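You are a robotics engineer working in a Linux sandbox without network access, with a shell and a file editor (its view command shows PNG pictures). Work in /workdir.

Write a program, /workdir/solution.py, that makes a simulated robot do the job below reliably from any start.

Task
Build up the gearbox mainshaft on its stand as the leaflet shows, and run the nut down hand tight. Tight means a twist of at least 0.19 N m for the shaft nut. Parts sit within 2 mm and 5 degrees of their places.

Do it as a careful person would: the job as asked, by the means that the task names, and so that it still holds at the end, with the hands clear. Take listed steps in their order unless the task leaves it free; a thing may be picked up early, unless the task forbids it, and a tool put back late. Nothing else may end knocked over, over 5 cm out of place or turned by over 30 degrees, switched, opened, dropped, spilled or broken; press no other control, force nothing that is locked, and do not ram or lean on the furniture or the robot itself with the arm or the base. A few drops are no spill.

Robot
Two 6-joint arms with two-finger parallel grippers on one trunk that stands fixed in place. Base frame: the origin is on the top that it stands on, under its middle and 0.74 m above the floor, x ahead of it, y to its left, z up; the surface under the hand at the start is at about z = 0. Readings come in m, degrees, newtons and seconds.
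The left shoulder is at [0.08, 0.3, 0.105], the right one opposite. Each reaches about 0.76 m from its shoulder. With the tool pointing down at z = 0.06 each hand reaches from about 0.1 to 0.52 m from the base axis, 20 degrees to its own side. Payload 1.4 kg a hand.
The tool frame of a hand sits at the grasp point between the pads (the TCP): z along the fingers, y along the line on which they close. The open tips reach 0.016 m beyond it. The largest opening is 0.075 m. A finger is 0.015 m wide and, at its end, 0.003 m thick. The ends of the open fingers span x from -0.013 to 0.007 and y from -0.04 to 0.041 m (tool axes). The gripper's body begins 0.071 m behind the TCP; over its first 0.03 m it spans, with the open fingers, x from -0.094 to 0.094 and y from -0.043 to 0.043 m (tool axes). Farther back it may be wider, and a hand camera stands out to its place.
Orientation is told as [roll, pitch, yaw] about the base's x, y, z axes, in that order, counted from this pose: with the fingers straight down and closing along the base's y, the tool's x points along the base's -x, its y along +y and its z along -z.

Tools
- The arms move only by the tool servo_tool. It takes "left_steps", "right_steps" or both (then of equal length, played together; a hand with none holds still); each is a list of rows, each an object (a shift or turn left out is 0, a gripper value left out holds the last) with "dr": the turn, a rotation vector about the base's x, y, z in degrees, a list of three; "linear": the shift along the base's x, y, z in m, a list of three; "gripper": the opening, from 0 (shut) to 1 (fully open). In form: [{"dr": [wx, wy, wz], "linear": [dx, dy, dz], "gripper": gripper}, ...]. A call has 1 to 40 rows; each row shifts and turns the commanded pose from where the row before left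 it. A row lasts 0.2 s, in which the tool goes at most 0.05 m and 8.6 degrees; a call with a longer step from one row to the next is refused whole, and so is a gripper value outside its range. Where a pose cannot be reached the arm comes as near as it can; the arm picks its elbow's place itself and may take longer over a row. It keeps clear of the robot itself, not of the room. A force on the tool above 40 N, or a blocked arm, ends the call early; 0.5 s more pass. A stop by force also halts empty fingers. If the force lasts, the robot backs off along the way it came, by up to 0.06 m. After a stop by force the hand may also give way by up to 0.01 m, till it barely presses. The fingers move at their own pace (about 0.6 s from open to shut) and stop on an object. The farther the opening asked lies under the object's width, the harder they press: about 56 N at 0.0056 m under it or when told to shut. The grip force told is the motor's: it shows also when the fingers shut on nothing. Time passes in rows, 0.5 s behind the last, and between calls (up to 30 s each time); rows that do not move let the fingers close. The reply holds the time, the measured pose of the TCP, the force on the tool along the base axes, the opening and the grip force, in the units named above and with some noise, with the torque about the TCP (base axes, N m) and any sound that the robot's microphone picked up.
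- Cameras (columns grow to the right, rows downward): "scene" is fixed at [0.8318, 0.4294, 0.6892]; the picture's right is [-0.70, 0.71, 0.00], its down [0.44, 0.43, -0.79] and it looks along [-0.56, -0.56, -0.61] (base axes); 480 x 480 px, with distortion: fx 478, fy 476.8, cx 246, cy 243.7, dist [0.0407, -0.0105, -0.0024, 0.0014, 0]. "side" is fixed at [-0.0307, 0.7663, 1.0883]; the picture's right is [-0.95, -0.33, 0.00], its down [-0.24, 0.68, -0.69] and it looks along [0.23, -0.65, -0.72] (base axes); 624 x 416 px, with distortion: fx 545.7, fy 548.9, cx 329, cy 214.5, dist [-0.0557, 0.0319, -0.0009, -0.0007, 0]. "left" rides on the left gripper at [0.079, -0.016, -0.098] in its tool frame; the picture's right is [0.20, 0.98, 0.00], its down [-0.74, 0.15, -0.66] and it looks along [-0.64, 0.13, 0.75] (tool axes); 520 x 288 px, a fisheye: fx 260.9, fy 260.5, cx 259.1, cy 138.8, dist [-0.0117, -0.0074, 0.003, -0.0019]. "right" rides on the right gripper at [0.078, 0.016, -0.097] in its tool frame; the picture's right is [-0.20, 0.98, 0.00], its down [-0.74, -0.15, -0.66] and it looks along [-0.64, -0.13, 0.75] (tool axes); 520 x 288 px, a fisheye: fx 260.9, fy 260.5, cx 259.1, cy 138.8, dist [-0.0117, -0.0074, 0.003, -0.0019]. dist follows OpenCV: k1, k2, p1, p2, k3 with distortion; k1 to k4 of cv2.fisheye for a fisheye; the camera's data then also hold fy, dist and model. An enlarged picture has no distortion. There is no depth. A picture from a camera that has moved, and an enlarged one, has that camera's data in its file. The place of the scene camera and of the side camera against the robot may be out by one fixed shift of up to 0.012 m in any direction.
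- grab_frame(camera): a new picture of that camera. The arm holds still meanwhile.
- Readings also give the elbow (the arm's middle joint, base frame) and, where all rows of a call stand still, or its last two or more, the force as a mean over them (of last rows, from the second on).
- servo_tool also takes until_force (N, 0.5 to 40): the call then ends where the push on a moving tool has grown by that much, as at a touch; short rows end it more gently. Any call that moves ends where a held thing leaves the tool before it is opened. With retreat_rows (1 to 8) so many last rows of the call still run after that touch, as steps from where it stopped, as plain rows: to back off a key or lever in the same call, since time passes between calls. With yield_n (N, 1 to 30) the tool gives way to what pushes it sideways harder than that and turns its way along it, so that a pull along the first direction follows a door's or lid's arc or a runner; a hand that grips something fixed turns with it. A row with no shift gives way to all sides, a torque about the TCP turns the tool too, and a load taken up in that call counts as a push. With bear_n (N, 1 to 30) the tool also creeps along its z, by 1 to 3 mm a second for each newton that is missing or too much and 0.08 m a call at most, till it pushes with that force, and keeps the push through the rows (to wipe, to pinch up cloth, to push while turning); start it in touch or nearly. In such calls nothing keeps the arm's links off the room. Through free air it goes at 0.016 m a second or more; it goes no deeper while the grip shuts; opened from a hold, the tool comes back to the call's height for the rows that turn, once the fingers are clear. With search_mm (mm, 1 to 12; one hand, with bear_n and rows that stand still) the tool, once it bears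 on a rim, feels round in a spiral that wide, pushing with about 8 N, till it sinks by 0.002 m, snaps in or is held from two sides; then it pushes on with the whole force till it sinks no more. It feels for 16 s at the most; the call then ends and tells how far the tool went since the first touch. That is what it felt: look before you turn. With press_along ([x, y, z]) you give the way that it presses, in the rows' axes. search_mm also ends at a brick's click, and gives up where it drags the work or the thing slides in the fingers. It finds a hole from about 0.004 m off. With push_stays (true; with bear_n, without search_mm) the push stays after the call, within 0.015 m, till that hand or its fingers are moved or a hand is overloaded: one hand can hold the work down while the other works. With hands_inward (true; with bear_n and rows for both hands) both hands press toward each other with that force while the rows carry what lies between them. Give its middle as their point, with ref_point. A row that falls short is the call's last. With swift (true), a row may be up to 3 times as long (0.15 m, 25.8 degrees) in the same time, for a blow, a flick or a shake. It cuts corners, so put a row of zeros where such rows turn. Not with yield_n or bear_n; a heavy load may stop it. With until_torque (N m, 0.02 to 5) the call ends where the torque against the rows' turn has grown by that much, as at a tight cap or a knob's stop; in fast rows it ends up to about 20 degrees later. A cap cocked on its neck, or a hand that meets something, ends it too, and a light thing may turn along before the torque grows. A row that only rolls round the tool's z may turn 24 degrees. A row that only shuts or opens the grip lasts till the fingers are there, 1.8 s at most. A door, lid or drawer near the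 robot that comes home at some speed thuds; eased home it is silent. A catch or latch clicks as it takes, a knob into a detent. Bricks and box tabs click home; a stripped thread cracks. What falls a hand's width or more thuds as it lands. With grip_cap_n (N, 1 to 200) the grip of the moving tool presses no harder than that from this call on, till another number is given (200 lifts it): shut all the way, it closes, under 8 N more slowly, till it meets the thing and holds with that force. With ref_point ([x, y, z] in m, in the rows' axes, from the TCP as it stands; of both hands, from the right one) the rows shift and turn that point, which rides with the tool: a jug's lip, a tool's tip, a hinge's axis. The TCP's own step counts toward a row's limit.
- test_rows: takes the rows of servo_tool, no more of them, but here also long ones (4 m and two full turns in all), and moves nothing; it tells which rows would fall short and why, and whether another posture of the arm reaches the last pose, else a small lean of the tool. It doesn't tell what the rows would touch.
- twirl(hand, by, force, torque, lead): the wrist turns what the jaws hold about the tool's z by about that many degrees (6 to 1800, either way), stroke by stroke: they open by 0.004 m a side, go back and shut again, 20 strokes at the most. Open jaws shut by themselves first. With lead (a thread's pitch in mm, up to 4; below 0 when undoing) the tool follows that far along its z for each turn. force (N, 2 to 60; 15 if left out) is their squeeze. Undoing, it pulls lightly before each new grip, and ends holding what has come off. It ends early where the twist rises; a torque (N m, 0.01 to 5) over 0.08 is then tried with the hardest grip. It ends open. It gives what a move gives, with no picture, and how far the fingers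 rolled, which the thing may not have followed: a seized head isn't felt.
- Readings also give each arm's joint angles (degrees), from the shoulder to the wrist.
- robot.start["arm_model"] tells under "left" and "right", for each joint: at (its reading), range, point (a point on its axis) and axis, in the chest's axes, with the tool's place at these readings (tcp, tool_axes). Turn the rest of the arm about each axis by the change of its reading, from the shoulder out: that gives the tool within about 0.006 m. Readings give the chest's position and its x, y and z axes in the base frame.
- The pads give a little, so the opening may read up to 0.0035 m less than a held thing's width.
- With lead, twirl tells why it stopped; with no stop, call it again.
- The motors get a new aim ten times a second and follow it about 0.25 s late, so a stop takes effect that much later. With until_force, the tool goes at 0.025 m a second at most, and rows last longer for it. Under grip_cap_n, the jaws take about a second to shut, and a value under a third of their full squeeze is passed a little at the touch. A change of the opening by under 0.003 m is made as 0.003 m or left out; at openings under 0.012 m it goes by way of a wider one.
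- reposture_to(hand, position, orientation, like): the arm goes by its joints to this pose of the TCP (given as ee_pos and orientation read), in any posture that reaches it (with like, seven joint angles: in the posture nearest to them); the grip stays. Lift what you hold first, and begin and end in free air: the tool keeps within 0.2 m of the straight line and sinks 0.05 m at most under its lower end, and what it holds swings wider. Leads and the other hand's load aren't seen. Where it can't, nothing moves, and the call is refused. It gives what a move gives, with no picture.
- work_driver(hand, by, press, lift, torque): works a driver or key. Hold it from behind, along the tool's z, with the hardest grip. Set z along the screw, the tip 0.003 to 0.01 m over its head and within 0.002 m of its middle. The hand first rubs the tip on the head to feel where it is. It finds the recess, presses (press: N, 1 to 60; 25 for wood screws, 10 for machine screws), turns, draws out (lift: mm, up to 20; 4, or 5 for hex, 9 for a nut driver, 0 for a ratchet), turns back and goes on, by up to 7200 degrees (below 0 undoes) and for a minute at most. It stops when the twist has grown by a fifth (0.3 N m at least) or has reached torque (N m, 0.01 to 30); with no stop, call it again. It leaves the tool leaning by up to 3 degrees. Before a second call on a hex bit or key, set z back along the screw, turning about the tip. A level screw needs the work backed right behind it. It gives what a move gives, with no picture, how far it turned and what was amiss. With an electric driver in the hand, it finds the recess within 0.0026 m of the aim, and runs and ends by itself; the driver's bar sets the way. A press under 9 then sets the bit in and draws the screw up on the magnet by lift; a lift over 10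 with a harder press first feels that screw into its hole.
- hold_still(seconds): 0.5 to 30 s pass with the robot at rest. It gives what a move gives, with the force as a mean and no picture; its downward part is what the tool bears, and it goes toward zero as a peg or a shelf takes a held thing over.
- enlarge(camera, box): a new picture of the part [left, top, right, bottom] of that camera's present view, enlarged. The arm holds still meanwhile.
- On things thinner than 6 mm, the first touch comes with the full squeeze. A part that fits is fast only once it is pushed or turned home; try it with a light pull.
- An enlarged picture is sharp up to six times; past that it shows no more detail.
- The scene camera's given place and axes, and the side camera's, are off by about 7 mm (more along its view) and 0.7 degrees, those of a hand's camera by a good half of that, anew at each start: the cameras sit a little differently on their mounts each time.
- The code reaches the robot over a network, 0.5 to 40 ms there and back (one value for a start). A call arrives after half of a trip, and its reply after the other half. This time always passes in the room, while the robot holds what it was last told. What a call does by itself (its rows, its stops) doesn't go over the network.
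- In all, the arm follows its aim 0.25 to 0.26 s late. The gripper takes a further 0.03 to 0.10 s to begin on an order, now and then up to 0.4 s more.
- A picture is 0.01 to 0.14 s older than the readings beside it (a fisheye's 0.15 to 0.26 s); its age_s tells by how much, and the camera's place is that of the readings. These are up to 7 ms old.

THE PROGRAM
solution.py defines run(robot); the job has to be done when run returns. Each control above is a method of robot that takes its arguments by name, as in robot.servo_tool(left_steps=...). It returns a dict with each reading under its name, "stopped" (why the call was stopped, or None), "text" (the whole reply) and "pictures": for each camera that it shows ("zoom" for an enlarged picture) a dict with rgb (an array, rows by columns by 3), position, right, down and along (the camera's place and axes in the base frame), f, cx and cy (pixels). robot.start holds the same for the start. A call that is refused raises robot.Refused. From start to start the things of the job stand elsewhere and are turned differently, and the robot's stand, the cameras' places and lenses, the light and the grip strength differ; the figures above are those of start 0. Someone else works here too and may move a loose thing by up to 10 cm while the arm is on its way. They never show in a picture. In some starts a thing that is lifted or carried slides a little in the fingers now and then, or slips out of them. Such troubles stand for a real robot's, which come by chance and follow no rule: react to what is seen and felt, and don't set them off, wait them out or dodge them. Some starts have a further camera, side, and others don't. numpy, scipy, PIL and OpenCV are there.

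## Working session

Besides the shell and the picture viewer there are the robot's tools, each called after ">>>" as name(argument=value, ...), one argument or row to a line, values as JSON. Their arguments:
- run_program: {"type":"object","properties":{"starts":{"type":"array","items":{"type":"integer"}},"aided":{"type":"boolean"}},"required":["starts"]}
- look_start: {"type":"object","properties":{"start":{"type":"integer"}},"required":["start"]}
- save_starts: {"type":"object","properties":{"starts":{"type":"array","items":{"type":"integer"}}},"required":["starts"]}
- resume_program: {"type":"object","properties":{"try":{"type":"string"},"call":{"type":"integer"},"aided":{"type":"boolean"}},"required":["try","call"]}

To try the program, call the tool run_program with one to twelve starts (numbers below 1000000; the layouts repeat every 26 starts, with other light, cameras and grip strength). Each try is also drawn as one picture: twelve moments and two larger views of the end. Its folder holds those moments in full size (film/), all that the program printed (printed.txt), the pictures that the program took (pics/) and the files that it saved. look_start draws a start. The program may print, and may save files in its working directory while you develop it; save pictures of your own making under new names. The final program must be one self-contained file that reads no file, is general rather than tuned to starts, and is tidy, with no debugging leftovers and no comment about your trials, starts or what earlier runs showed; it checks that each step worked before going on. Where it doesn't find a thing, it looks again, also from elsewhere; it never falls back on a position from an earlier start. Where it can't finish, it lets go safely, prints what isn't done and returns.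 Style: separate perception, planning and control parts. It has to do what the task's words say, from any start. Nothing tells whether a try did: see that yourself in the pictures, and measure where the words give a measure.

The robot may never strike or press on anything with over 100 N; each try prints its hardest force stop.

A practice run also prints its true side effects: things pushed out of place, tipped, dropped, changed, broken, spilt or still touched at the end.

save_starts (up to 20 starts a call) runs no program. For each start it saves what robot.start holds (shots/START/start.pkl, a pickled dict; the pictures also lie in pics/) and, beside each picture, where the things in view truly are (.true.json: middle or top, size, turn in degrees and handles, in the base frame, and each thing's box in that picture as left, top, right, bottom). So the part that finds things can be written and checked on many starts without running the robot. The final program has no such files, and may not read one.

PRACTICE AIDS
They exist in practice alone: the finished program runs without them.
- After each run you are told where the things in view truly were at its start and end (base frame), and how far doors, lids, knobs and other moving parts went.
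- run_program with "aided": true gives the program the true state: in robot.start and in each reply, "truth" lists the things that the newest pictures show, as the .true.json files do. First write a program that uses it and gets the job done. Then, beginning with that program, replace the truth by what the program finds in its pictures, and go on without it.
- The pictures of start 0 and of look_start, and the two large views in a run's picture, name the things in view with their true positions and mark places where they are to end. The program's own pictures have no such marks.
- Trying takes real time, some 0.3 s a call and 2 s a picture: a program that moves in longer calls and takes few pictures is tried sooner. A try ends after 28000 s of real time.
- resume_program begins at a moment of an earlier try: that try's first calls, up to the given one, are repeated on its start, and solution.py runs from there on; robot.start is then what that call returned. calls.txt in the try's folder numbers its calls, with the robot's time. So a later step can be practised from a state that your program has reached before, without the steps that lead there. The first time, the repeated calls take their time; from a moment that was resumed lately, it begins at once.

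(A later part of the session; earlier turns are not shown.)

```bash
cd /workdir && cat src/c_shape.py src/d_view.py
```

```text
# ======================================================================================
# Perception: models of the things
# ======================================================================================
class Shape:
    """The edges of a thing, given in mm about its own z.

    profiles: the sections (r, z) of its turned bodies; hulls: the corners of its other, convex pieces;
    rings: circular edges (r, z); walls: cones (r0, z0, r1, z1) that show an outline;
    lines: straight edges (from, to); symmetry: how often the straight edges repeat in one turn.
    """
    CELL, BORDER = 0.25 * MM, 2 * MM

    def __init__(self, profiles=(), rings=(), walls=(), lines=(), hulls=(), symmetry=0, spacing=1.5):
        self.profiles, self.hulls = [np.array(p, float) for p in profiles], [np.array(h, float) for h in hulls]
        self.rings, self.walls, self.lines = np.reshape(rings, (-1, 2)), np.reshape(walls, (-1, 4)), np.reshape(lines, (-1, 2, 3))
        self.symmetry, self.spacing = symmetry, spacing
        self.radius, self.height = np.vstack(self.profiles + [(0, 0)]).max(0) * MM

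    def __add__(self, other):
        return Shape(self.profiles + other.profiles, np.vstack([self.rings, other.rings]), np.vstack([self.walls, other.walls]),
                     np.vstack([self.lines, other.lines]), self.hulls + other.hulls, self.symmetry, self.spacing)

    def placed(self, z=0.0, spin=0.0, way=1):
        """Raised by z mm and turned; with way -1 it is first turned over."""
        R = turn(UP * spin) @ np.diag([1, way, way])
        return Shape([p * (1, way) + (0, z) for p in self.profiles], self.rings * (1, way) + (0, z),
                     self.walls * (1, way, 1, way) + (0, z, 0, z), self.lines @ R.T + UP * z,
                     [h @ R.T + UP * z for h in self.hulls], self.symmetry, self.spacing)

    @cached_property
    def turned_over(self):
        return self.placed(self.height / MM, way=-1)

    @cached_property
    def smooth(self):
        """Without the edges that depend on how it is turned."""
        return Shape(self.profiles, self.rings, self.walls, spacing=self.spacing)

    @cached_property
    def straight(self):
        """Only the edges that depend on how it is turned."""
        return Shape(self.profiles, lines=self.lines, hulls=self.hulls, spacing=self.spacing)

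    @cached_property
    def planes(self):
        return [ConvexHull(corners * MM).equations for corners in self.hulls]

    @cached_property
    def depth(self):
        """How far each cell of the section lies inside the turned bodies."""
        cells = np.zeros((int((self.height + 2 * self.BORDER) / self.CELL), int((self.radius + self.BORDER) / self.CELL)), np.uint8)
        for profile in self.profiles:
            cv2.fillPoly(cells, [np.round((profile * MM + (0, self.BORDER)) / self.CELL * 16).astype(np.int32)], 1, shift=4)
        return (cv2.distanceTransform(cells, cv2.DIST_L2, 3) - cv2.distanceTransform(1 - cells, cv2.DIST_L2, 3)) * self.CELL

    @cached_property
    def samples(self):
        """Points and tangents along the fixed edges, and (r, z, slope, side) along the walls."""
        points, tangents, rows = [np.zeros((0, 3))], [np.zeros((0, 3))], []
        for r, z in self.rings:
            a = np.linspace(0, 2 * np.pi, 8 * int(r * 0.8 / self.spacing + 1), endpoint=False)
            points.append(np.c_[r * np.cos(a), r * np.sin(a), z + 0 * a])
            tangents.append(np.c_[-np.sin(a), np.cos(a), 0 * a])
        for a, b in self.lines:
            n = int(np.linalg.norm(b - a) / self.spacing + 0.7) or 1
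            points.append(a + (np.arange(n)[:, None] + 0.5) / n * (b - a))
            tangents.append(np.tile(unit(b - a), (n, 1)))
        for r0, z0, r1, z1 in self.walls:
            n = int(abs(z1 - z0) / self.spacing * 1.5 + 0.7) or 1
            for t in (np.arange(n) + 0.5) / n:
                rows += [((r0 + t * (r1 - r0)) * MM, (z0 + t * (z1 - z0)) * MM, (r1 - r0) / (z1 - z0), s) for s in (1, -1)]
        return np.vstack(points) * MM, np.vstack(tangents), np.reshape(rows, (-1, 4))

    def edges(self, eye):
        """Points and tangents of all edges and outlines for a camera at eye (own axes)."""
        points, tangents, walls = self.samples
        if self.symmetry > 6:
            crowded = (abs(tangents[:, 2]) > 0.5) & (abs((unit(points[:, :2]) * unit(eye[:2] - points[:, :2])).sum(1)) < 0.45)
            points, tangents = points[~crowded], tangents[~crowded]
        r, z, slope, side = walls.T
        cosine = (r + slope * (eye[2] - z)) / max(np.hypot(eye[0], eye[1]), 1e-6)
        a = np.arctan2(eye[1], eye[0]) + side * np.arccos(np.clip(cosine, -1, 1))
        return (np.vstack([points, np.c_[r * np.cos(a), r * np.sin(a), z]]),
                np.vstack([tangents, unit(np.c_[slope * np.cos(a), slope * np.sin(a), 1 + 0 * a])]))

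    def hides(self, points, eye, margin=-0.6 * MM):
        """Which points (own axes) lie behind the thing, grown by the margin, seen from eye."""
        hidden = np.zeros(len(points), bool)
        for planes in self.planes:
            here, there = points @ planes[:, :3].T + planes[:, 3] - margin, planes[:, :3] @ eye + planes[:, 3] - margin
            crossing = here / np.where(abs(here - there) < 1e-12, 1e-12, here - there)
            hidden |= np.where(there < here, crossing, 0).max(1).clip(0) < np.where(there >= here, crossing, 1).min(1).clip(None, 1)
        if not self.radius:
            return hidden
        way = unit(eye - points)
        flat = np.maximum((way[:, :2] ** 2).sum(1), 1e-9)
        nearest = -(points[:, :2] * way[:, :2]).sum(1) / flat
        half = np.sqrt(np.maximum(nearest ** 2 + ((self.radius + margin) ** 2 - (points[:, :2] ** 2).sum(1)) / flat, 0))
        levels = (np.array([[-margin], [self.height + margin]]) - points[:, 2]) / np.where(abs(way[:, 2]) < 1e-9, 1e-9, way[:, 2])
        first = np.maximum(np.maximum(nearest - half, levels.min(0)), 0)
        last = np.minimum(np.minimum(nearest + half, levels.max(0)), np.linalg.norm(eye - points, axis=1))
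        near = np.flatnonzero(last > first)
        t = first[near, None] + (last - first)[near, None] * np.linspace(0.01, 0.99, 36)
        x, y, z = (points[near, k, None] + t * way[near, k, None] for k in range(3))
        rows = np.clip((z + self.BORDER) / self.CELL + 0.5, 0, self.depth.shape[0] - 1).astype(int)
        columns = np.clip(np.hypot(x, y) / self.CELL + 0.5, 0, self.depth.shape[1] - 1).astype(int)
        hidden[near] |= (self.depth[rows, columns] > -margin).any(1)
        return hidden


def polar(r, angle, z):
    return (r * np.cos(angle), r * np.sin(angle), z)


def repeated(count, *strokes):
    """Straight edges (r, angle in pitches, z to the same), repeated evenly round z."""
    pitch = 2 * np.pi / count
    return [(polar(r0, (k + a0) * pitch, z0), polar(r1, (k + a1) * pitch, z1))
            for k in range(count) for r0, a0, z0, r1, a1, z1 in strokes]


def teeth(count, root, tip, z, phase=0.0, foot=0.41, top=0.11):
    """The flanks and tips of a toothed rim in the plane z."""
    return repeated(count, (root, phase - foot, z, tip, phase - top, z), (root, phase + foot, z, tip, phase + top, z),
                    (tip, phase - top, z, tip, phase + top, z))


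def splines(count, r, half, low, high, phase=0.0):
    """The long edges of splines whose faces at radius r are twice half a pitch's share wide."""
    return repeated(count, *[(r, phase + s * half, low, r, phase + s * half, high) for s in (1, -1)])


def cuboid(x, y, z):
    """The corners of a box from its three ranges."""
    return list(itertools.product(x, y, z))


def rectangle(x, y, z, inset=0.04):
    corners = np.array([(x, y, z), (-x, y, z), (-x, -y, z), (x, -y, z)])
    return [(a + (b - a) * inset, b + (a - b) * inset) for a, b in zip(corners, np.roll(corners, 1, 0))]


def bush(radius, height, bore, inner=1.0, outer=0.6, rings=(), walls=None, groove=(), **more):
    """A chamfered ring."""
    side = [(radius, outer), *groove, (radius, height - outer), (radius - outer, height)]
    hole = [(bore + inner, height), (bore, height - inner), (bore, inner)]
    return Shape([[(bore + inner, 0), (radius - outer, 0)] + side + hole], side + hole + list(rings),
                 [(radius, 1, radius, height - 1)] if walls is None else walls, **more)


def needle_cage(radius, height, bore):
    cage = radius - 0.45
    walls = [(cage, 0.7, cage, 3.5), (radius - 0.05, 5, radius - 0.05, height - 5), (cage, height - 3.5, cage, height - 0.7)]
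    return bush(cage, height, bore, walls=walls)


def synchro_ring():
    wall = [(21.5, 0), (24.35, 0), (24.35, 2.5), (22.6, 2.5), (22.6, 7), (22.1, 7.5), (20.5, 7.5), (20.5, 1)]
    return Shape([wall], wall[:1] + wall[3:], [(22.6, 3, 22.6, 6.5)], teeth(36, 24.35, 26, 0) + teeth(36, 24.35, 26, 2.5), symmetry=36)


def gear(radius, width, bore, count, twist):
    """A helical gear with its dog ring and its cone on top."""
    height, root = width + 12, radius - 4
    cone = [(20.35, width + 4), (20.1, height - 1.2), (19, height), (bore + 1.25, height), (bore, height - 1.25), (bore, 1.25), (bore + 1.25, 0)]
    lines = teeth(count, root, radius, 0) + teeth(count, root, radius, width, twist)
    lines += repeated(count, *[(radius, s + twist * a, width * a, radius, s + twist * b, width * b)
                               for s in (0.11, -0.11) for a, b in ((0.1, 0.5), (0.5, 0.9))])
    return Shape([cone + [(root + 1, 0), (root + 1, width), (25, width), (25, width + 4)]], cone,
                 [(20.35, width + 4.5, 20.1, height - 1.5)], lines, symmetry=count, spacing=2)


def synchro_hub():
    lines = splines(18, 25.2, 0.2, 2, 13.5) + splines(18, 23, 0.22, 2, 13.5) + repeated(18, (25.2, -0.2, 1.8, 25.2, 0.2, 1.8))
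    return bush(22.95, 16, 12.65, walls=(), lines=lines, symmetry=18)


def selector_sleeve():
    groove = [(30, 8.5), (27.8, 8.5), (27.8, 15.5), (30, 15.5)]
    lines = splines(18, 23.3, 0.2, 2, 22) + repeated(18, *[(23.3, s, 22.1, 25.4, s * 0.92, 22.1) for s in (0.2, -0.2)])
    return bush(30, 24, 25.4, 0.7, groove=groove, walls=[(30, 1, 30, 8.5), (30, 15.5, 30, 23)], lines=lines, symmetry=18, spacing=2)


def shaft_nut():
    corner = 17.3
    lines = repeated(6, (corner, 0, 16, corner, 1, 16), (corner, 0, 2.5, corner, 1, 2.5), (corner, 0, 3.5, corner, 0, 15))
    return Shape([[(8.85, 0), (17.5, 0), (17.5, 2.5), (14.8, 2.5), (14.8, 16), (8.85, 16)]], [(17.5, 0.2), (17.5, 2.5), (8.85, 16)], (),
                 lines, [[polar(corner, k * np.pi / 3, z) for k in range(6) for z in (2.5, 16)]], symmetry=6)


def stand_shape():
    """The plate, its boss and the bare shaft."""
    body = [(0, 0), (28.25, 0), (28.25, 30.3), (27, 31.5), (11.5, 31.5), (11.5, 44), (19, 44), (19, 50), (12.5, 50), (12.5, 81), (11.5, 83),
            (11.5, 98), (10, 99), (10, 144), (8.5, 147), (8.5, 154), (7, 154), (7, 158), (5, 160), (0, 160)]
    rings = [(28.25, 10), (27.9, 30.1), (11.5, 30.5), (19, 44), (19, 50), (12.5, 50), (12.5, 81), (7, 158), (5, 160)]
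    walls = [(28.25, 12, 28.25, 28), (11.5, 32, 11.5, 44), (19, 45, 19, 49), (12.45, 51, 12.45, 80), (9.95, 100, 9.95, 143.5),
             (8.5, 149, 8.5, 153), (6.95, 155, 6.95, 157.7)]
    return Shape([body], rings, walls, rectangle(58.9, 58.9, 10) + rectangle(60, 60, 1), [cuboid((-60, 60), (-60, 60), (0, 10))], 4, 2)


@lru_cache(maxsize=64)
def finger_shape(opening):
    """The two fingers and the gripper's body in the tool's axes."""
    lines, hulls = [], [cuboid((-92, 6), (-48, 48), (-110, -66))]
    for side in (1, -1):
        def at(x, y, z):
            return np.array([x, side * (y + opening / MM / 2), z])
        heel, back, toe = at(-6.82, -0.28, 12.71), at(-43.98, 1.58, -30), at(6.15, -0.28, 13.6)
        tip, knee, root = at(6.15, 2.18, 15.5), at(6.19, 7.24, -13.3), at(6.35, 18.28, -40)
        for a, b, first, last in ((heel, back, 0.05, 1), (tip, knee, 0.08, 0.92), (knee, root, 0.08, 1), (heel, toe, 0.2, 0.8)):
            lines.append((a + (b - a) * first, a + (b - a) * last))
        lines.append((at(6.15, 0.3, 13.6), at(6.15, 2.2, 13.6)))
        waist = [knee, at(6.2, -0.3, -13.3), at(-29.5, 0.8, -13.3), at(-29.5, 5, -13.3)]
        hulls.append(waist + [heel, toe, tip, at(-6.82, 2.2, 13)])
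        hulls.append(waist + [at(6.5, 30, -68), at(6.5, -0.3, -68), at(-77, 3, -68), at(-77, 25, -68)])
    return Shape(lines=lines, hulls=hulls, spacing=1.0)


@dataclass(eq=False)
class Kind:
    """A part: its width between the pads, and the heights of its underside on the shaft (seat) and of the fingertips over it (tips)."""
    name: str
    shape: Shape
    width: float
    seat: float
    tips: float
    rest: float = 0.0

    @property
    def height(self):
        return self.shape.height


RIB_TOP = 16 * MM
SHAFT_TOP = 160 * MM
STAND = stand_shape()
PEDESTAL = Shape([[(0, 0), (52, 0), (52, 60), (40, 160), (0, 160)]])
LEAFLET_FOOT, LEAFLET_SLOPE = np.array([0, -0.0965, 0]), np.array([0, 0.484, 0.875])
LEAFLET = Shape(hulls=[[(x, y, z) for x in (-210, 210) for y, z in ((-96.5, 0), (51, 267), (100, 0))]])
SHAFT_SPLINES = Shape(STAND.profiles, lines=splines(6, 12.4, 0.217, 84.5, 96, 0.5))
KINDS = WASHER, LARGE_CAGE, LARGE_GEAR, LOWER_RING, HUB, SLEEVE, UPPER_RING, SMALL_CAGE, SMALL_GEAR, SPACER, BEARING, NUT = (
    Kind("thrust washer", bush(21, 5, 12.65), 42 * MM, 50 * MM, -4 * MM, RIB_TOP),
    Kind("large needle bearing", needle_cage(16, 28, 12.65), 32 * MM, 55 * MM, 16 * MM),
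    Kind("large gear", gear(34, 16, 16.15, 30, 1.0), 67.5 * MM, 55 * MM, 3 * MM),
    Kind("lower synchro ring", synchro_ring(), 52 * MM, 75 * MM, -3.5 * MM, RIB_TOP),
    Kind("synchro hub", synchro_hub(), 50 * MM, 83 * MM, 2.5 * MM),
    Kind("selector sleeve", selector_sleeve(), 60 * MM, 77.5 * MM, 3.5 * MM),
    Kind("upper synchro ring", synchro_ring().turned_over, 52 * MM, 99 * MM, 1 * MM, RIB_TOP),
    Kind("small needle bearing", needle_cage(14, 26, 10.15), 28 * MM, 99 * MM, 10 * MM),
    Kind("small gear", gear(29, 14, 14.15, 25, 0.87).turned_over, 57.5 * MM, 99 * MM, 9 * MM),
    Kind("spacer", bush(18, 12, 10.15), 36 * MM, 125 * MM, 2.2 * MM),
    Kind("ball bearing", bush(23.5, 14, 10.15, rings=[(14.05, 14), (19.75, 14)]), 47 * MM, 137 * MM, 2.5 * MM),
    Kind("shaft nut", shaft_nut(), 33 * MM, 151.4 * MM, 7 * MM))
NUT_FLATS = 30 * DEG
HUB_BORE = Shape(HUB.shape.profiles, spacing=1, lines=splines(6, 10.45, 0.217, 2.5, 13, 0.5) + repeated(
    6, *[(10.45, 0.283, z, 10.45, 0.717, z) for z in (2, 13.5)], (10.45, 0.283, 13.5, 12.5, 0.316, 13.5), (10.45, 0.717, 13.5, 12.5, 0.684, 13.5)))
# ======================================================================================
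# Perception: pictures and fitting models to them
# ======================================================================================
class View:
    """A picture with its lens; camera gives its pose for a state of the calibration, and blockers are the fingers in front of it."""

    def __init__(self, picture, camera=None, blockers=()):
        self.rgb, self.camera, self.blockers = picture["rgb"], camera, list(blockers)
        self.size = np.array(self.rgb.shape[1::-1])
        self.focal = np.array([picture["f"], picture.get("fy", picture["f"])], float)
        self.centre = np.array([picture["cx"], picture["cy"]], float)
        self.model, self.dist = picture.get("model"), picture.get("dist")
        self.cache = {}

    def reduced(self, factor):
        """The same view with factor times fewer pixels each way."""
        if factor < 1.3:
            return self
        small = copy.copy(self)
        small.size, small.cache = np.round(self.size / factor).astype(int), {}
        small.rgb = cv2.resize(self.rgb, tuple(map(int, small.size)), interpolation=cv2.INTER_AREA)
        small.focal, small.centre = self.focal * small.size / self.size, (self.centre + 0.5) * small.size / self.size - 0.5
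        return small

    def pixels(self, points):
        """Where points given in the camera's axes fall in the picture."""
        flat, depth = points[..., :2], points[..., 2:]
        k = self.dist
        if self.model == "fisheye":
            r = np.maximum(np.linalg.norm(flat, axis=-1, keepdims=True), 1e-12)
            a = np.arctan2(r, depth)
            s = np.minimum(a * a, 1.7)
            xy = flat / r * a * (1 + s * (k[0] + s * (k[1] + s * (k[2] + s * k[3]))))
        else:
            xy = flat / np.maximum(depth, 1e-6)
        return xy * self.focal + self.centre

    def project(self, points):
        return self.pixels(self.camera().inv(points))

    def inside(self, pixels, border=2):
        return ((pixels >= border) & (pixels <= self.size - 1 - border)).all(-1)

    def gradients(self, blur):
        """The colour structure tensor (xx, xy, yy), scaled by the grain of the picture."""
        if blur not in self.cache:
            r, g, b = cv2.split(cv2.GaussianBlur(self.rgb.astype(np.float32), (0, 0), blur))
            channels = cv2.merge([(r + g + b) / 3, 0.7 * (r - b), 0.7 * (r + b - 2 * g)])
            dx, dy = (cv2.Scharr(channels, -1, *order, scale=blur / 32) for order in ((1, 0), (0, 1)))
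            tensor = cv2.merge([(dx * dx).sum(2), (dx * dy).sum(2), (dy * dy).sum(2)])
            grain = np.sqrt(np.percentile(tensor[::4, ::4, 0] + tensor[::4, ::4, 2], 35))
            self.cache[blur] = tensor / np.float32(0.35 + 1.2 * grain) ** 2
        return self.cache[blur]

    def contrast(self, pixels, normals, blur):
        """How strongly the picture changes across (and not along) edges with these normals."""
        xx, xy, yy = np.moveaxis(cv2.remap(self.gradients(blur), pixels.astype(np.float32), None, cv2.INTER_LINEAR), -1, 0)
        nx, ny = normals[..., 0], normals[..., 1]
        across = np.maximum(xx * nx * nx + 2 * xy * nx * ny + yy * ny * ny, 0)
        return np.maximum(np.sqrt(across) - 1.5 * np.sqrt(np.maximum(xx + yy - across, 0)), 0)


@dataclass
class Fit:
    """A thing's pose in a camera's axes, what the picture tells of it, and how well its edges match."""
    pose: Pose
    information: np.ndarray
    score: float
    count: int


def visible_edges(view, shape, pose, blockers=()):
    """The edge points that the camera can see (camera axes), their pixels and their normals."""
    eye = pose.inv.p
    points, tangents = shape.edges(eye)
    seen = ~shape.hides(points, eye)
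    points, tangents = pose(points[seen]), tangents[seen] @ pose.R.T
    pixels = view.pixels(points)
    along = view.pixels(points + 1e-4 * tangents) - pixels
    seen = view.inside(pixels, 3) & (np.linalg.norm(along, axis=1) * points[:, 2] > 0.25e-4 * view.focal[0])
    for other, place in blockers:
        seen &= ~other.hides(place.inv(points), place.inv.p, 0.6 * MM)
    return points[seen], pixels[seen], unit(along[seen, ::-1] * (1, -1))


def edge_candidates(view, pixels, normals, reach, blur):
    """The strongest edges on each search line: their offsets along it, and how distinct they are."""
    offsets = np.arange(-int(reach / blur * 1.6) - 2, int(reach / blur * 1.6) + 3) * blur / 1.6
    c = view.contrast(pixels[:, None] + offsets[:, None] * normals[:, None], normals[:, None], blur)
    before, here, after = c[:, :-2], c[:, 1:-1], c[:, 2:]
    peak = np.where((here >= before) & (here > after), here, 0)
    exact = offsets[1:-1] + np.clip(0.5 * (after - before) / np.maximum(2 * here - before - after, 1e-9), -0.5, 0.5) * blur / 1.6
    best = np.argsort(-peak, axis=1)[:, :4]
    strength = np.take_along_axis(peak, best, 1)
    return np.take_along_axis(exact, best, 1), strength ** 2 / (strength ** 2 + 4) * strength / (strength + 0.4 * strength[:, :1] + 1e-9) * 1.4


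def pose_jacobian(view, pose, points, pixels, normals):
    """How each edge point moves along its normal with a step of the pose."""
    shift = np.stack([((view.pixels(points + 1e-5 * e) - pixels) * normals).sum(1) / 1e-5 for e in np.eye(3)], 1)
    return np.hstack([shift, np.cross(points - pose.p, shift)])


def refine(view, shape, pose, prior, covariance, blockers=(), reaches=(8, 4, 2)):
    """Pull a model onto the edges near it; prior is the expected pose."""
    trust = np.linalg.inv(covariance)
    fit = Fit(pose, np.zeros((6, 6)), 0.0, 0)
    for reach in reaches:
        points, pixels, normals = visible_edges(view, shape, pose, blockers)
        if len(points) < 12:
            return Fit(pose, np.zeros((6, 6)), 0.0, 0)
        offsets, quality = edge_candidates(view, pixels, normals, 1.5 * reach + 1, 1.0 if reach < 6 else 1.6)
        jacobian = pose_jacobian(view, pose, points, pixels, normals)
        known, step = pose.minus(prior), np.zeros(6)
        for width in reach * np.array([0.7, 0.55, 0.45, 0.35, 0.35]):
            miss = offsets - (jacobian @ step)[:, None]
            match = quality * np.exp(-0.5 * (miss / width) ** 2)
            share = match / (match.sum(1, keepdims=True) + 0.15)
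            information = (jacobian.T * share.sum(1)) @ jacobian / (2.5 * width) ** 2
            pull = jacobian.T @ (share * miss).sum(1) / (2.5 * width) ** 2
            step += np.linalg.solve(information + trust, pull - trust @ (known + step))
        pose = pose.moved(step)
        fit = Fit(pose, information, float(match.max(1).mean()), len(points))
    return fit


def coarse_places(view, shape, pose, reach, blockers=(), keep=3):
    """Slide a model over the picture by up to reach pixels; the best places with their scores."""
    points, pixels, normals = visible_edges(view, shape, pose, blockers)
    if len(points) < 12:
        return []
    some = np.linspace(0, len(points) - 1, min(len(points), 160)).astype(int)
    blur = 1.0 if reach <= 16 else 1.6 if reach <= 32 else 2.5
    steps = np.arange(-int(reach / blur / 1.3), int(reach / blur / 1.3) + 1) * blur * 1.3
    grid = np.stack(np.meshgrid(steps, steps), -1).reshape(-1, 2)
    c = view.contrast(pixels[some, None] + grid, normals[some, None].astype(np.float32), blur)
    scores = (c / (c + 4)).mean(0).reshape(len(steps), -1).astype(np.float32)
    peaks = np.flatnonzero(scores >= cv2.dilate(scores, np.ones((3, 3), np.uint8)))
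    middle = points.mean(0)
    sideways = np.linalg.svd(middle[None])[2][1:]
    moves = (view.pixels(middle + 1e-4 * sideways) - view.pixels(middle)) / 1e-4
    found = []
    for k in peaks[np.argsort(-scores.ravel()[peaks])[:keep]]:
        tilt = turn(swing(unit(middle), unit(middle + grid[k] @ np.linalg.inv(moves) @ sideways)))
        found.append((float(scores.ravel()[k]), Pose(R=tilt) @ pose))
    return found


def edge_sum(view, shape, pose, blockers=(), blur=1.3):
    """How much contrast there is along a model's edges, just where they are."""
    _, pixels, normals = visible_edges(view, shape, pose, blockers)
    c = view.contrast(pixels[None], normals[None], blur) if len(pixels) else np.zeros(1)
    return (c / (c + 4)).sum() / (len(pixels) + 20)


def best_spin(view, shape, pose, blockers=(), steps=12):
    """The pose turned about its z to where its straight edges match best."""
    turned = (pose.spun(a) for a in np.arange(steps) * 2 * np.pi / steps / shape.symmetry)
    return max(turned, key=lambda pose: edge_sum(view, shape.straight, pose, blockers))


def locate(view, shape, prior, covariance, blockers=(), spin_known=True):
    """Find a thing near its expected pose (camera axes): first coarsely in a reduced picture, then finely."""
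    middle = prior(UP * shape.height / 2)
    distance, size = np.linalg.norm(middle), max(shape.radius, 0.4 * shape.height) or 0.04
    small = view.reduced(view.focal[0] * size / distance / 42)
    along = unit(middle) @ covariance[:3, :3] @ unit(middle)
    across = np.linalg.eigvalsh(covariance[:3, :3] - np.outer(unit(middle), unit(middle) @ covariance[:3, :3]).T)[-1]
    reach = min(3 * np.sqrt(across) / distance * small.focal[0] + 2, 70)
    count = int(min(2.5 * np.sqrt(along) / distance, 0.15) / 0.035 + 0.5)
    turns = [0.0] if spin_known or not shape.hulls else np.arange(-0.5, 0.5, 1 / 12) * 2 * np.pi / shape.symmetry
    coarse = shape if spin_known or shape.hulls else shape.smooth
    places = [place for k in range(-count, count + 1) for a in turns
              for place in coarse_places(small, coarse, prior.shifted(middle * 0.035 * k).spun(a), reach, blockers)]
    if not spin_known:
        covariance = covariance + np.outer(np.r_[0, 0, 0, prior.axis], np.r_[0, 0, 0, prior.axis]) * (10 * DEG) ** 2

    def expected(pose):
        return prior if spin_known else prior.spun((prior.inv @ pose).yaw)

    def merit(fit):
        miss = fit.pose.minus(expected(fit.pose))
        return fit.score - 0.004 * miss @ np.linalg.solve(covariance, miss)

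    def pulled(picture, model, pose, reaches):
        return refine(picture, model, pose, expected(pose), covariance, blockers, reaches)

    starts = [prior] + [pose for _, pose in sorted(places, key=lambda place: -place[0])[:5]]
    fits = [pulled(small, coarse, pose, (4, 3, 2)) for pose in starts]
    finals, tried = [Fit(prior, np.zeros((6, 6)), 0.0, 0)], []
    for fit in sorted(fits, key=merit, reverse=True):
        if len(tried) < 3 and all(np.linalg.norm(fit.pose.minus(other)[:3]) > 0.7 * MM for other in tried):
            tried.append(fit.pose)
            pose = fit.pose
            if coarse is not shape and shape.symmetry:
                pose = best_spin(view, shape, pulled(view, coarse, pose, (6, 4)).pose, blockers)
            finals.append(pulled(view, shape, pose, (6, 4, 3, 2)))
    return max(finals, key=merit)
```

```bash
cd /workdir && cat x/debug.py && cat lib.py fake.py t37.py t38.py t43.py && ls runs | tail -20
```

```text
import pickle,time,sys,builtins
np.set_printoptions(precision=1,suppress=True,linewidth=200)
DBG=dict(n=0,f=None,save=True)
QUIET=open('trace.txt','w')
LOUD={'STOP','SHORT','MSG'}
def say(*a):
    t='%5.0fs #%d'%(DBG['f'].rig.reading['t'] if DBG['f'] else 0,DBG['n']); builtins.print(t,*a,file=QUIET,flush=True)
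    if a[0] in LOUD or str(a[0])[:3]=='!!!': builtins.print(t,*a)
def print(*a): say('MSG',*a)
_call=Rig.call
def call(self,control,**kw):
    DBG['n']+=1; r=_call(self,control,**kw)
    if control=='servo_tool' and (r['stopped'] or 'out of reach' in r['text']): say('STOP',r['stopped'],r['text'][:200].split('t:')[0].replace('\n',' '))
    if control=='test_rows' and 'fall short' in r['text']: say('SHORT',r['text'][:200].replace('\n',' '))
    if control=='servo_tool' and ('sound' in r['text'] or 'heard' in r['text']): say('SOUND',[l for l in r['text'].split('\n') if 'sound' in l or 'heard' in l])
    return r
Rig.call=call
_locate=locate
def locate(view,shape,prior,cov,blockers=(),spin_known=True):
    f=_locate(view,shape,prior,cov,blockers,spin_known)
    if DBG['save'] and sys._getframe(1).f_code.co_name not in ('<genexpr>','near','<dictcomp>','<listcomp>','identify'):
        draw(view,shape,f,blockers)
    DBG['fit']=f; return f
def draw(view,shape,f,blockers):
        if not hasattr(view,'dbg'): view.dbg=np.ascontiguousarray((255*(view.rgb[...,::-1]/255.)**.75).astype(np.uint8)); view.k=0; view.n=DBG['n']
        for u in visible_edges(view,shape,f.pose,blockers)[1]: cv2.circle(view.dbg,tuple(np.round(u*16).astype(int)),12,[(0,0,255),(0,255,0),(255,0,255)][view.k%3],-1,cv2.LINE_AA,4)
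        view.k+=1; view.txt=getattr(view,'txt','%d'%view.n)+' %.2f'%f.score; im=view.dbg[::-1,::-1].copy(); cv2.putText(im,view.txt,(3,30),0,.6,(0,255,255),2)
        cv2.imwrite('o%04d.jpg'%view.n,im,[1,88])
def trace(cls,name,fmt,before=None):
    g=getattr(cls,name)
    def w(self,*a,**k):
        if before: say('>'+name,before(self,*a,**k))
        n=DBG['n']; r=g(self,*a,**k); t=fmt and fmt(self,r,DBG['n']-n,*a,**k)
        if t: say(name,t)
        return r
    setattr(cls,name,w)
def P6(d): return '%s mm %s deg'%(d[:3]/MM,d[3:]/DEG)
def PH(h): return '%s lean %.1f roll %.1f yaw %.1f'%(h.p/MM,np.arctan2(-h.axis[0],-h.axis[2])/DEG,np.arcsin(h.axis[1])/DEG,(h@Pose(R=FINGERS_DOWN)).yaw/DEG)
def PG(g): return g and '%s '%g.hand+' '.join('%s=%.1f'%(k,v/(1 if k=='cost' else DEG)) for k,v in vars(g).items() if k!='hand')
def PF(a): return 'F%s T%s w%.1f'%(np.array(a.read('contact_force')),np.round(a.read('wrist_torque'),2).tolist(),a.width/MM)
LOG=[]; CPS={}
_servo=Arm.servo
def servo(self,rows,**o):
    r=_servo(self,rows,**o)
    LOG.append(dict(n=DBG['n'],hand=self.hand,q=inverse(self.hand,self.read_pose),w=np.r_[self.read('contact_force'),self.read('wrist_torque')],width=self.width,rows=len(rows),stop=r,
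      part=DBG['f'].part.kind.name if DBG['f'].part else None,sag=self.sag.copy(),play=self.play.copy(),aim=self.aim,by=sys._getframe(2).f_code.co_name,p=self.pose.p,R=self.pose.R,t=self.rig.reading['t']))
    return r
Arm.servo=servo
_run=Arm.run
def run_(self,*a,**k):
    r=_run(self,*a,**k); LOG[-1]['aim']=self.aim; LOG[-1]['by']=sys._getframe(1).f_code.co_name; return r
Arm.run=run_
def _enc(o):
    if isinstance(o,Pose): return ('Pose',o.p,o.R)
    if isinstance(o,Kind): return ('Kind',KINDS.index(o))
    if isinstance(o,Part): return ('Part',KINDS.index(o.kind))
    if isinstance(o,Grasp): return ('Grasp',vars(o))
    if isinstance(o,dict): return {_enc(k):_enc(v) for k,v in o.items()}
    if isinstance(o,list): return [_enc(v) for v in o]
    return o
def _dec(o,F):
    if isinstance(o,tuple) and len(o) and isinstance(o[0],str): return Pose(*o[1:]) if o[0]=='Pose' else KINDS[o[1]] if o[0]=='Kind' else Grasp(**o[1]) if o[0]=='Grasp' else F.bench.parts[KINDS[o[1]]]
    if isinstance(o,dict): return {_dec(k,F):_dec(v,F) for k,v in o.items()}
    if isinstance(o,list): return [_dec(v,F) for v in o]
    return o
_SKIP=('rig','calibration','arms','eyes','bench','planner','parts','stack','lenses')
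def _objs(F): return [F,F.calibration,F.eyes,F.bench,F.planner,*F.arms.values(),*F.bench.parts.values()]
def checkpoint(tag):
    F=DBG['f']
    CPS[DBG['n']]=pickle.dumps(dict(tag=tag,n=DBG['n'],objs=[_enc({k:v for k,v in vars(o).items() if k not in _SKIP}) for o in _objs(F)]))
def begin(robot):
    F=Builder(robot); DBG['f']=F
    if CP:
        import base64,zlib
        st=pickle.loads(zlib.decompress(base64.b64decode(CP))); DBG['n']=st['n']+2
        for o,d in zip(_objs(F),st['objs']): vars(o).update(_dec(d,F))
        for p in F.bench.parts.values():
            if p.fitted: F.bench.fit(p)
        F.get_ready=lambda:None
    return F
def mark(*names):
    for name in names:
        def w(self,*a,_g=getattr(Builder,name),_n=name,**k): checkpoint(_n+' '+(a[0].kind.name if a and isinstance(a[0],Part) else '')); return _g(self,*a,**k)
        setattr(Builder,name,w)
def dump(): pickle.dump(LOG,open('log.pkl','wb')); pickle.dump(CPS,open('cp.pkl','wb')); pickle.dump(OBS,open('obs.pkl','wb'))
_pos=Eyes.part_on_shaft
def pos(self,view,kind,stand,stack):
    r=_pos(self,view,kind,stand,stack); st=view.camera().inv@stand; draw(view,kind.shape,Fit(st@r[0],0,r[1],0),view.blockers+[(stack,st)]); return r
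Eyes.part_on_shaft=pos
_held=Eyes.held_part
def held(self,view,hand,kind,hold,blockers=()):
    r=_held(self,view,hand,kind,hold,blockers); c=view.camera().inv
    draw(view,kind.shape,Fit(self.mounts[hand].inv@r[0],0,r[1],0),view.blockers+[(o,c@p) for o,p in blockers])
    say('held','%.2f'%r[1],PH(r[0]),'change',(r[0].p-hold.p)/MM,'%.1f deg'%(np.linalg.norm(swing(r[0].axis,hold.axis))/DEG),'w%.1f'%(self.arms[hand].width/MM)); return r
Eyes.held_part=held
_st=Eyes.stand
def st_(self,view,stack,blockers=()):
    b=self.calibration.stand(); c=view.camera(); r=_st(self,view,stack,blockers)
    d=(c@view.camera().inv@r[0]@Pose(UP*.12)).minus(b@Pose(UP*.12))
    say('stand','%.2f n=%d'%(r[1],DBG['fit'].count),'surprise',P6(d)); return r
Eyes.stand=st_
trace(Arm,'bear',lambda s,r,n,pose,point,force,*a,**k:'%.0fN %s %s'%(np.linalg.norm(force),P6((s.pose@Pose(point)).minus(pose@Pose(point))),PF(s)))
trace(Arm,'settle',lambda s,r,n,pose,point=(0,0,0),*a,**k:'%s n=%d %s'%(r,n,P6((s.pose@Pose(point)).minus(pose@Pose(point)))))
trace(Arm,'grip',lambda s,r,n,o,**k:'%.1f %s'%(o/MM,PF(s)))
trace(Eyes,'find_stand',lambda s,r,n,h,*a:'%s %s n=%d %s'%(h,r,n,s.calibration.stand().p/MM))
trace(Eyes,'loose_part',lambda s,r,n,v,k,p,d,*a:'%s %.2f %s off %s tilt %.1f'%(k.name,r[1],r[0].p/MM,(r[0].p-p.p)/MM,np.arccos(min(1,r[0].axis[2]))/DEG))
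trace(Worker,'visit',lambda s,r,n,h,p:'%s %s %s'%(h,r,p.p/MM))
trace(Scout,'note',lambda s,r,n,f:r and ' '.join('%s%s%s'%(k.name,f[k].poses[k].p/MM,'' if f[k].clear else '?') for k in r))
trace(Planner,'fetching',lambda s,r,n,p:'%s %s %s'%(p.pose.p/MM,PG(r[0]),r[1:] if r[1] is not None else ''))
trace(Fitter,'press',lambda s,r,n,st,f:'%.0fN at %.1f seat %.1f'%(f,s.height(st)/MM,s.part.kind.seat/MM))
trace(Fitter,'lower',lambda s,r,n,st,h:'to %.1f short %.1f off %s %s'%(h/MM,(s.height(st)-h)/MM,st.inv((s.arm.pose@s.hold).p)[:2]/MM,PF(s.arm)))
trace(Fitter,'sight',lambda s,r,n,l:'%s tilt %s turn %.1f'%(r.inv((s.arm.pose@s.hold).p)/MM,(r.inv@s.arm.pose@s.hold).axis[:2]/DEG,s.mating_turn(r)/DEG))
trace(Fitter,'wriggle',lambda s,r,n,st:'n=%d h %.1f'%(n,s.height(st)/MM),lambda s,st:'h %.1f'%(s.height(st)/MM))
trace(Fitter,'come_over_shaft',None,lambda s,f:'%s facing %.0f swerve %.0f'%(s.hand,f/DEG,(f-bearing(s.hand,s.bench.stand.p))/DEG))
trace(Fitter,'see_fitted',lambda s,r,n,k:'%s %.2f dz %.1f xy %s tilt %.1f yaw %.1f'%(k.name,r[2],(r[1].p[2]-k.seat)/MM,r[1].p[:2]/MM,np.arccos(min(1,r[1].axis[2]))/DEG,r[1].yaw/DEG))
trace(Builder,'stroke',lambda s,r,n,st,h,last,lean:'h %.1f twist %.2f facing %.0f of %.0f'%(h/MM,r,facing_of(s.arm.pose)/DEG,last/DEG))
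trace(Builder,'mount',None,lambda s,p:'=========== '+p.kind.name)
trace(Builder,'recover',None,lambda s,p:p.kind.name)
trace(Scout,'get_ready',lambda s,r,n:'stand %s yaw %.0f votes %.2f leaflet %s'%(s.bench.stand.p/MM,s.bench.stand.yaw/DEG,s.bench.spline_votes,s.bench.leaflet and s.bench.leaflet.p/MM))
OBS={}
_pic=Eyes.picture
def pic(self,hand,box=None):
    v=_pic(self,hand,box); F=DBG['f']; a=self.arms[hand]; v.num=DBG['n']
    OBS[v.num]=dict(hand=hand,zoom=box is not None,joints=a.joints,width=a.width,mount=_enc(self.mounts[hand]),x=self.calibration.x.copy(),P=self.calibration.P.copy(),
        fitted=sum(p.fitted for p in F.bench.parts.values()),part=_enc(F.part),hold=_enc(F.hold),w=np.r_[a.read('contact_force'),a.read('wrist_torque')],sense=a.sense.copy(),calls=[],learn=[])
    return v
Eyes.picture=pic
def _arg(o):
    if isinstance(o,Shape): return next((('Shape',i) for i,k in enumerate(KINDS) if k.shape is o),('Stack',))
    if isinstance(o,(list,tuple)): return [_arg(v) for v in o]
    return _enc(o)
for _name in ('stand','held_part','loose_part','part_on_shaft'):
    def w(self,view,*a,_g=getattr(Eyes,_name),_n=_name):
        r=_g(self,view,*a); OBS[view.num]['calls'].append((_n,_arg(a),_arg(r))); return r
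    setattr(Eyes,_name,w)
_learn=Eyes.learn
def learn(self,view,fit,place,doubt):
    OBS[view.num]['learn'].append(dict(pose=_enc(fit.pose),info=fit.information,score=fit.score,count=fit.count,stand=not doubt.any(),place=_enc(place(None)))); return _learn(self,view,fit,place,doubt)
Eyes.learn=learn
mark('mount','thread_on','recover')
def run(robot):
    F=begin(robot)
    try: F.build()
    finally: dump(); builtins.print('cpu %.0f'%time.process_time())
import glob,pickle,json
for _f in sorted(glob.glob('/workdir/src/*.py')): exec(compile(open(_f).read(),_f,'exec'))
from mont import mont
np.set_printoptions(precision=4,suppress=True,linewidth=200)
def loadpic(f):
    p=json.load(open(f[:-4]+'.json')); p['rgb']=cv2.imread(f)[...,::-1].copy(); return p
def overlay(view,items,scale=2,gamma=0.7,blockers=(),im=None):
    if im is None:
        im=(255*(view.rgb[...,::-1]/255.)**gamma).astype(np.uint8)
        im=cv2.resize(im,None,fx=scale,fy=scale,interpolation=cv2.INTER_CUBIC)
    for k,(shape,pose) in enumerate(items):
        P,px,n=visible_edges(view,shape,pose,blockers)
        for u in px: cv2.circle(im,tuple(np.round(((u+.5)*scale-.5)*16).astype(int)),14,[(0,0,255),(0,255,0),(255,0,255),(255,255,0)][k%4],-1,cv2.LINE_AA,4)
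    return im
from lib import *
from common import truth,start
ST=pickle.load(open('/workdir/stands.pkl','rb')); ST[23]=np.array([.30,0,0]); ST[22]=np.array([.30,-.1,0])
NM={'synchro ring down':LOWER_RING,'synchro ring up':UPPER_RING,**{k.name:k for k in KINDS}}
class FA:
    def __init__(s,hand): s.hand=hand; s.pose=raised_pose(hand,0); s.width=.075
def world(s):
    C=Calibration(); C.guess_stand(Pose(ST[s%26],turn(UP*(45*DEG if s%26==15 else 0)))); B=Bench(C); B.stand_found=True; B.unseen=0
    T={}
    for q in (s%26+26,s%26):
        if q<40: T.update(truth(q))
    for n,t in T.items():
        P=Pose((*t['centre'][:2],0),turn(UP*t['yaw']*DEG))
        if n in NM: B.parts[NM[n]].lies_at(P.shifted(UP*NM[n].rest),.005)
        elif n=='leaflet': B.leaflet=P
        elif n=='parts board': B.board=P
    PL=Planner(B,{h:FA(h) for h in HANDS}); PL.choose_parking()
    for h in HANDS: PL.arms[h].pose=PL.parking[h]
    return B,PL
from fake import *
import sys,time
for s in map(int,sys.argv[1:]):
    B,P=world(s); out=[]; t=time.time()
    for k,part in B.parts.items():
        try:
            g,place,f=P.fetching(part); o='%s%d/%.1f'%(g.hand[0],round(g.lean/DEG),g.cost)
            if place is not None:
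                part.lies_at(Pose(place),.003); g,place2,f=P.fetching(part); o+='>%s%d/%.1f'%(g.hand[0],round(g.lean/DEG),g.cost)+'!!'*(place2 is not None)
        except Trouble: o='NONE'
        out.append(o); part.lose(); B.fit(part)
    print(s,*out,'%.0fs'%(time.time()-t),flush=True)
from fake import *
for s,k in ((8,LARGE_CAGE),(20,SMALL_CAGE),(9,BEARING),(2,SPACER),(7,SPACER)):
    B,P=world(s)
    for q in KINDS[:KINDS.index(k)]: B.parts[q].lose(); B.fit(B.parts[q])
    part=B.parts[k]; p=part.pose.p; print('==',s,k.name,p[:2])
    for h in HANDS:
      for op,rolls in ((.016,[0]),(.008,[0]),(.008,[-10,10])):
        room=P.room(h,without=part); res=[]; o=2*k.shape.radius+op
        for lean,sw,roll in itertools.product(np.arange(-45,55,5),np.arange(-120,121,5),rolls):
                f=bearing(h,p)+sw*DEG
                tool=grasp_pose(k,p,f,lean*DEG); tool=tool.moved(np.r_[0,0,0,heading(f)*roll*DEG]); poses=[tool.shifted(-tool.axis*b) for b in (0,.03,.06)]
                J=[inverse(h,t) for t in poses]
                if min(map(joint_room,J))<2*DEG: continue
                sp=min(map(joint_room,J)); g=room.gaps(h,np.array(J),body_balls(h,o)); sg=self_gap(h,np.array(J),o)
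                res.append((min(2*(sp/DEG-2),(g[:,:14].min()+.004)/MM*3,(g[:,14:].min()-.004)/MM,sg.min()/MM),lean,sw,roll,round(sp/DEG),round(g[:,:14].min()/MM),round(g[:,14:].min()/MM),sg.min()/MM))
        res.sort(reverse=True)
        if res and res[0][0]>-5: print(h,op,*[tuple(int(x) for x in r[1:]) for r in res[:3]])
from lib import *
class A: hand='right'; STIFFNESS=Arm.STIFFNESS
for kind,st in ((LARGE_CAGE,(.3,-.2)),(SMALL_CAGE,(.3,-.2)),(BEARING,(.3,-.2)),(LARGE_CAGE,(.3,-.1))):
  print(kind.name,st)
  for lean in (5,10,15,20,25,30,35):
    row=[]
    for sw in (0,15,30,45,60,75,-15,-30,-45,-60,-75):
        p=np.array([*st,kind.seat]); t=grasp_pose(kind,p,bearing('right',p)+sw*DEG,lean*DEG); q=inverse('right',t); hold=t.inv@Pose(p)
        F=0
        while F<45:
            a=q+Arm.lead(A,q,hold.p,-UP*(F+1+4))
            if self_gap('right',a,kind.width)<4*MM or joint_room(a)<1*DEG: break
            F+=1
        row.append('%2d/%2d'%(F,joint_room(inverse('right',t.shifted(UP*(.175-kind.seat))))/DEG))
    print(lean,'low %.0f'%(lowest_height(hold)/MM),*row)
022_start15
022_start19
022_start23
023_start0
023_start15
023_start23
024_start0
024_start1
024_start2
024_start3
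025_start0
025_start1
025_start2
025_start4
025_start5
025_start6
025_start7
025_start8
026_start1
026_start4
```

```bash
cd /workdir && grep -n -A45 "=========== lower synchro" runs/025_start6/trace.txt | cut -c1-190 | head -90; echo; grep -n -A42 "=========== lower synchro" runs/025_start7/trace.txt | cut -c1-190 | tail -30
```

```text
134:  329s #321 >mount =========== lower synchro ring
135-  329s #321 fetching [228.2 162.8  16. ] right facing=70.0 lean=25.0 cost=1.2 
136-  331s #322 grip 64.7 F[2.2 1.9 0.6] T[0.03, -0.04, -0.02] w65.0
137-  334s #326 loose_part lower synchro ring 0.55 [228.  168.6  16.5] off [-0.2  5.8  0.5] tilt 0.5
138-  337s #329 loose_part lower synchro ring 0.46 [227.1 166.9  15.7] off [-0.9 -1.6 -0.3] tilt 0.2
139-  341s #334 settle True n=5 [ 0.1 -0.8 -1.4] mm [-0.1 -0.5  0. ] deg
140-  350s #345 settle True n=9 [ 0.3  0.4 -0.8] mm [-0.9  0.6 -0. ] deg
141-  351s #346 grip 0.0 F[-2.4 -3.3 -0.3] T[0.04, -0.07, 0.01] w50.2
142-  353s #349 held 0.47 [ 2.4  0.  12.3] lean 23.8 roll 0.4 yaw 50.3 change [ 0.2  0.  -0.1] 0.2 deg w50.2
143-  353s #349 >come_over_shaft right facing 40 swerve 0
144-  358s #352 held 0.44 [ 2.4  0.  12.3] lean 23.8 roll 0.5 yaw 50.4 change [ 0. -0.  0.] 0.1 deg w50.2
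145-  358s #352 stand 0.35 n=221 surprise [ 0.8  0.8 -0.4] mm [-0.2  0.1 -0. ] deg
146-  358s #352 sight [  0.2   0.3 169.4] tilt [0.8 0.8] turn 0.0
147-  361s #356 settle True n=2 [ 0.3 -0.   0.1] mm [-0.1  0.  -0.1] deg
148-  373s #368 lower to 89.0 short -3.0 off [-0.5 -1.7] F[-1.3  0.4  1.1] T[-0.03, 0.02, 0.01] w50.2
149-  373s #369 held 0.46 [ 2.4  0.  12.2] lean 23.9 roll 0.5 yaw 60.4 change [ 0.   0.  -0.1] 0.1 deg w50.2
150-  373s #369 stand 0.28 n=235 surprise [ 0. -0.  0.] mm [0. 0. 0.] deg
151-  373s #369 MSG the shaft is not seen from the hand; trying again
152-  373s #369 >recover lower synchro ring
153-  375s #370 grip 64.7 F[ 0.  -0.2  0.2] T[-0.05, 0.07, -0.04] w65.3
154-  377s #373 stand 0.27 n=283 surprise [ 0. -0. -0.] mm [ 0. -0. -0.] deg
155-  377s #373 see_fitted lower synchro ring 0.30 dz -2.8 xy [ 0.3 -0.5] tilt 1.7 yaw 2.1
156-  380s #375 visit right True [ 291.3 -162.1  139.7]
157-  380s #376 stand 0.42 n=376 surprise [-0.4  0.8  1.8] mm [-0.  -0.2  0.4] deg
158-  380s #376 see_fitted lower synchro ring 0.43 dz 0.1 xy [ 0.2 -0.1] tilt 0.7 yaw -0.0
159-  382s #377 grip 64.7 F[2.4 0.7 0.9] T[-0.1, 0.05, -0.09] w65.3
160-  384s #380 stand 0.26 n=533 surprise [ 0.  0. -0.] mm [-0.  0. -0.] deg
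161-  384s #380 see_fitted lower synchro ring 0.37 dz 3.5 xy [ 0.2 -0.4] tilt 0.4 yaw 8.7
162-  391s #384 settle True n=2 [ 0.6  0.5 -0.3] mm [-0.1  0.3  0.3] deg
163-  392s #385 grip 0.0 F[-0.4 -1.8 -1.1] T[0.0, -0.01, 0.06] w49.9
164-  392s #386 held 0.46 [ 5.3  0.1 16.4] lean 24.6 roll 0.3 yaw 31.5 change [2.2 0.1 3.3] 0.2 deg w49.9
165-  392s #386 stand 0.18 n=409 surprise [ 0. -0. -0.] mm [-0.  0.  0.] deg
166-  392s #386 MSG the shaft is not seen from the hand; trying again
167-  392s #386 >recover lower synchro ring
168-  394s #387 grip 64.7 F[-2.9 -1.7 -1.1] T[0.03, -0.03, 0.06] w64.6
169-  396s #390 stand 0.49 n=410 surprise [-0.8 -2.  -1.1] mm [-0.5  0.5  0.2] deg
170-  396s #390 see_fitted lower synchro ring 0.44 dz 0.0 xy [-0.   0.1] tilt 0.5 yaw -1.8
171-  398s #391 grip 64.7 F[1.6 2.  1.2] T[0.05, -0.07, -0.04] w64.6
172-  399s #394 stand 0.47 n=479 surprise [ 0.5  0.1 -0.5] mm [-0.1  0.   0.1] deg
173-  399s #394 see_fitted lower synchro ring 0.40 dz 0.0 xy [-0.1  0.1] tilt 0.5 yaw 8.5
174-  406s #400 settle True n=4 [-0.1 -0.3  0.4] mm [-0.1  0.6 -0.2] deg
175-  408s #401 grip 0.0 F[ 0.1  0.  -1.6] T[0.07, -0.02, 0.01] w44.2
176-  408s #401 MSG the fingers did not close on the lower synchro ring; trying again
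177-  408s #401 >recover lower synchro ring
178-  409s #402 grip 75.0 F[-0.2  0.7 -1.8] T[0.05, -0.01, 0.06] w74.9
179-  412s #405 stand 0.47 n=428 surprise [-0.7 -1.8 -0.8] mm [-0.4  0.5  0.3] deg

122-  322s #314 settle True n=1 [ 0.   0.9 -0.5] mm [0.3 0.3 0. ] deg
123-  334s #326 lower to 89.0 short -0.1 off [-0.4  1.5] F[0.7 0.5 1.6] T[-0.04, 0.03, 0.03] w50.4
124-  334s #327 held 0.54 [ 2.9  0.1 12.7] lean 25.2 roll -0.0 yaw 54.1 change [ 0.  -0.   0.1] 0.1 deg w50.4
125-  334s #327 stand 0.21 n=161 surprise [ 0. -0. -0.] mm [-0.  0.  0.] deg
126-  334s #327 MSG the shaft is not seen from the hand; trying again
127-  334s #327 >recover lower synchro ring
128-  335s #328 grip 64.7 F[-1.2 -0.4  1.2] T[-0.02, 0.0, -0.03] w64.4
129-  338s #331 stand 0.64 n=266 surprise [-0.6  0.6 -0.6] mm [-0.   0.1 -0.1] deg
130-  338s #331 see_fitted lower synchro ring 0.57 dz 0.2 xy [-0.  0.] tilt 0.1 yaw 5.6
131-  339s #332 grip 64.7 F[1.  0.8 1.1] T[0.01, -0.07, -0.04] w64.4
132-  340s #335 stand 0.46 n=517 surprise [1.9 1.8 1.2] mm [ 0.3 -0.6 -0. ] deg
133-  340s #335 see_fitted lower synchro ring 0.56 dz 0.3 xy [ 0. -0.] tilt 0.1 yaw 5.6
134-  349s #342 settle True n=5 [ 0.2  0.1 -0.2] mm [-0.3  0.4  0.2] deg
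135-  350s #343 grip 0.0 F[-2.1 -1.7  0.4] T[0.03, -0.08, 0.04] w44.4
136-  350s #343 MSG the fingers did not close on the lower synchro ring; trying again
137-  350s #343 >recover lower synchro ring
138-  351s #344 grip 75.0 F[-1.5 -2.1 -1.7] T[0.05, -0.07, 0.01] w75.2
139-  353s #347 stand 0.48 n=464 surprise [-0.3 -0.1 -0.5] mm [-0.2  0.1  0.1] deg
140-  353s #347 see_fitted lower synchro ring 0.57 dz 0.2 xy [-0.1  0.2] tilt 0.2 yaw 5.3
141-  355s #348 grip 64.7 F[2.2 2.3 1.2] T[0.03, -0.06, 0.04] w64.8
142-  356s #351 stand 0.46 n=470 surprise [1.4 1.  0.3] mm [ 0.1 -0.3 -0. ] deg
143-  356s #351 see_fitted lower synchro ring 0.54 dz 0.3 xy [-0.2  0.2] tilt 0.1 yaw 5.4
144-  360s #353 settle True n=0 [0.1 0.6 0.1] mm [-0.   0.2  0.1] deg
145-  362s #354 grip 0.0 F[-1.9 -2.3 -1.3] T[-0.01, -0.03, -0.02] w44.0
146-  362s #354 MSG the fingers did not close on the lower synchro ring; trying again
147-  362s #354 >recover lower synchro ring
148-  364s #355 grip 75.0 F[-0.4 -0.7 -0.2] T[-0.01, 0.01, -0.02] w75.2
149-  366s #358 stand 0.48 n=468 surprise [-1.  -0.  -0.2] mm [-0.3  0.3  0.1] deg
150-  366s #358 see_fitted lower synchro ring 0.59 dz 0.4 xy [ 0. -0.] tilt 0.3 yaw 8.4
151-  368s #359 grip 64.7 F[2.7 1.  1.2] T[0.04, 0.0, -0.01] w64.8
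```

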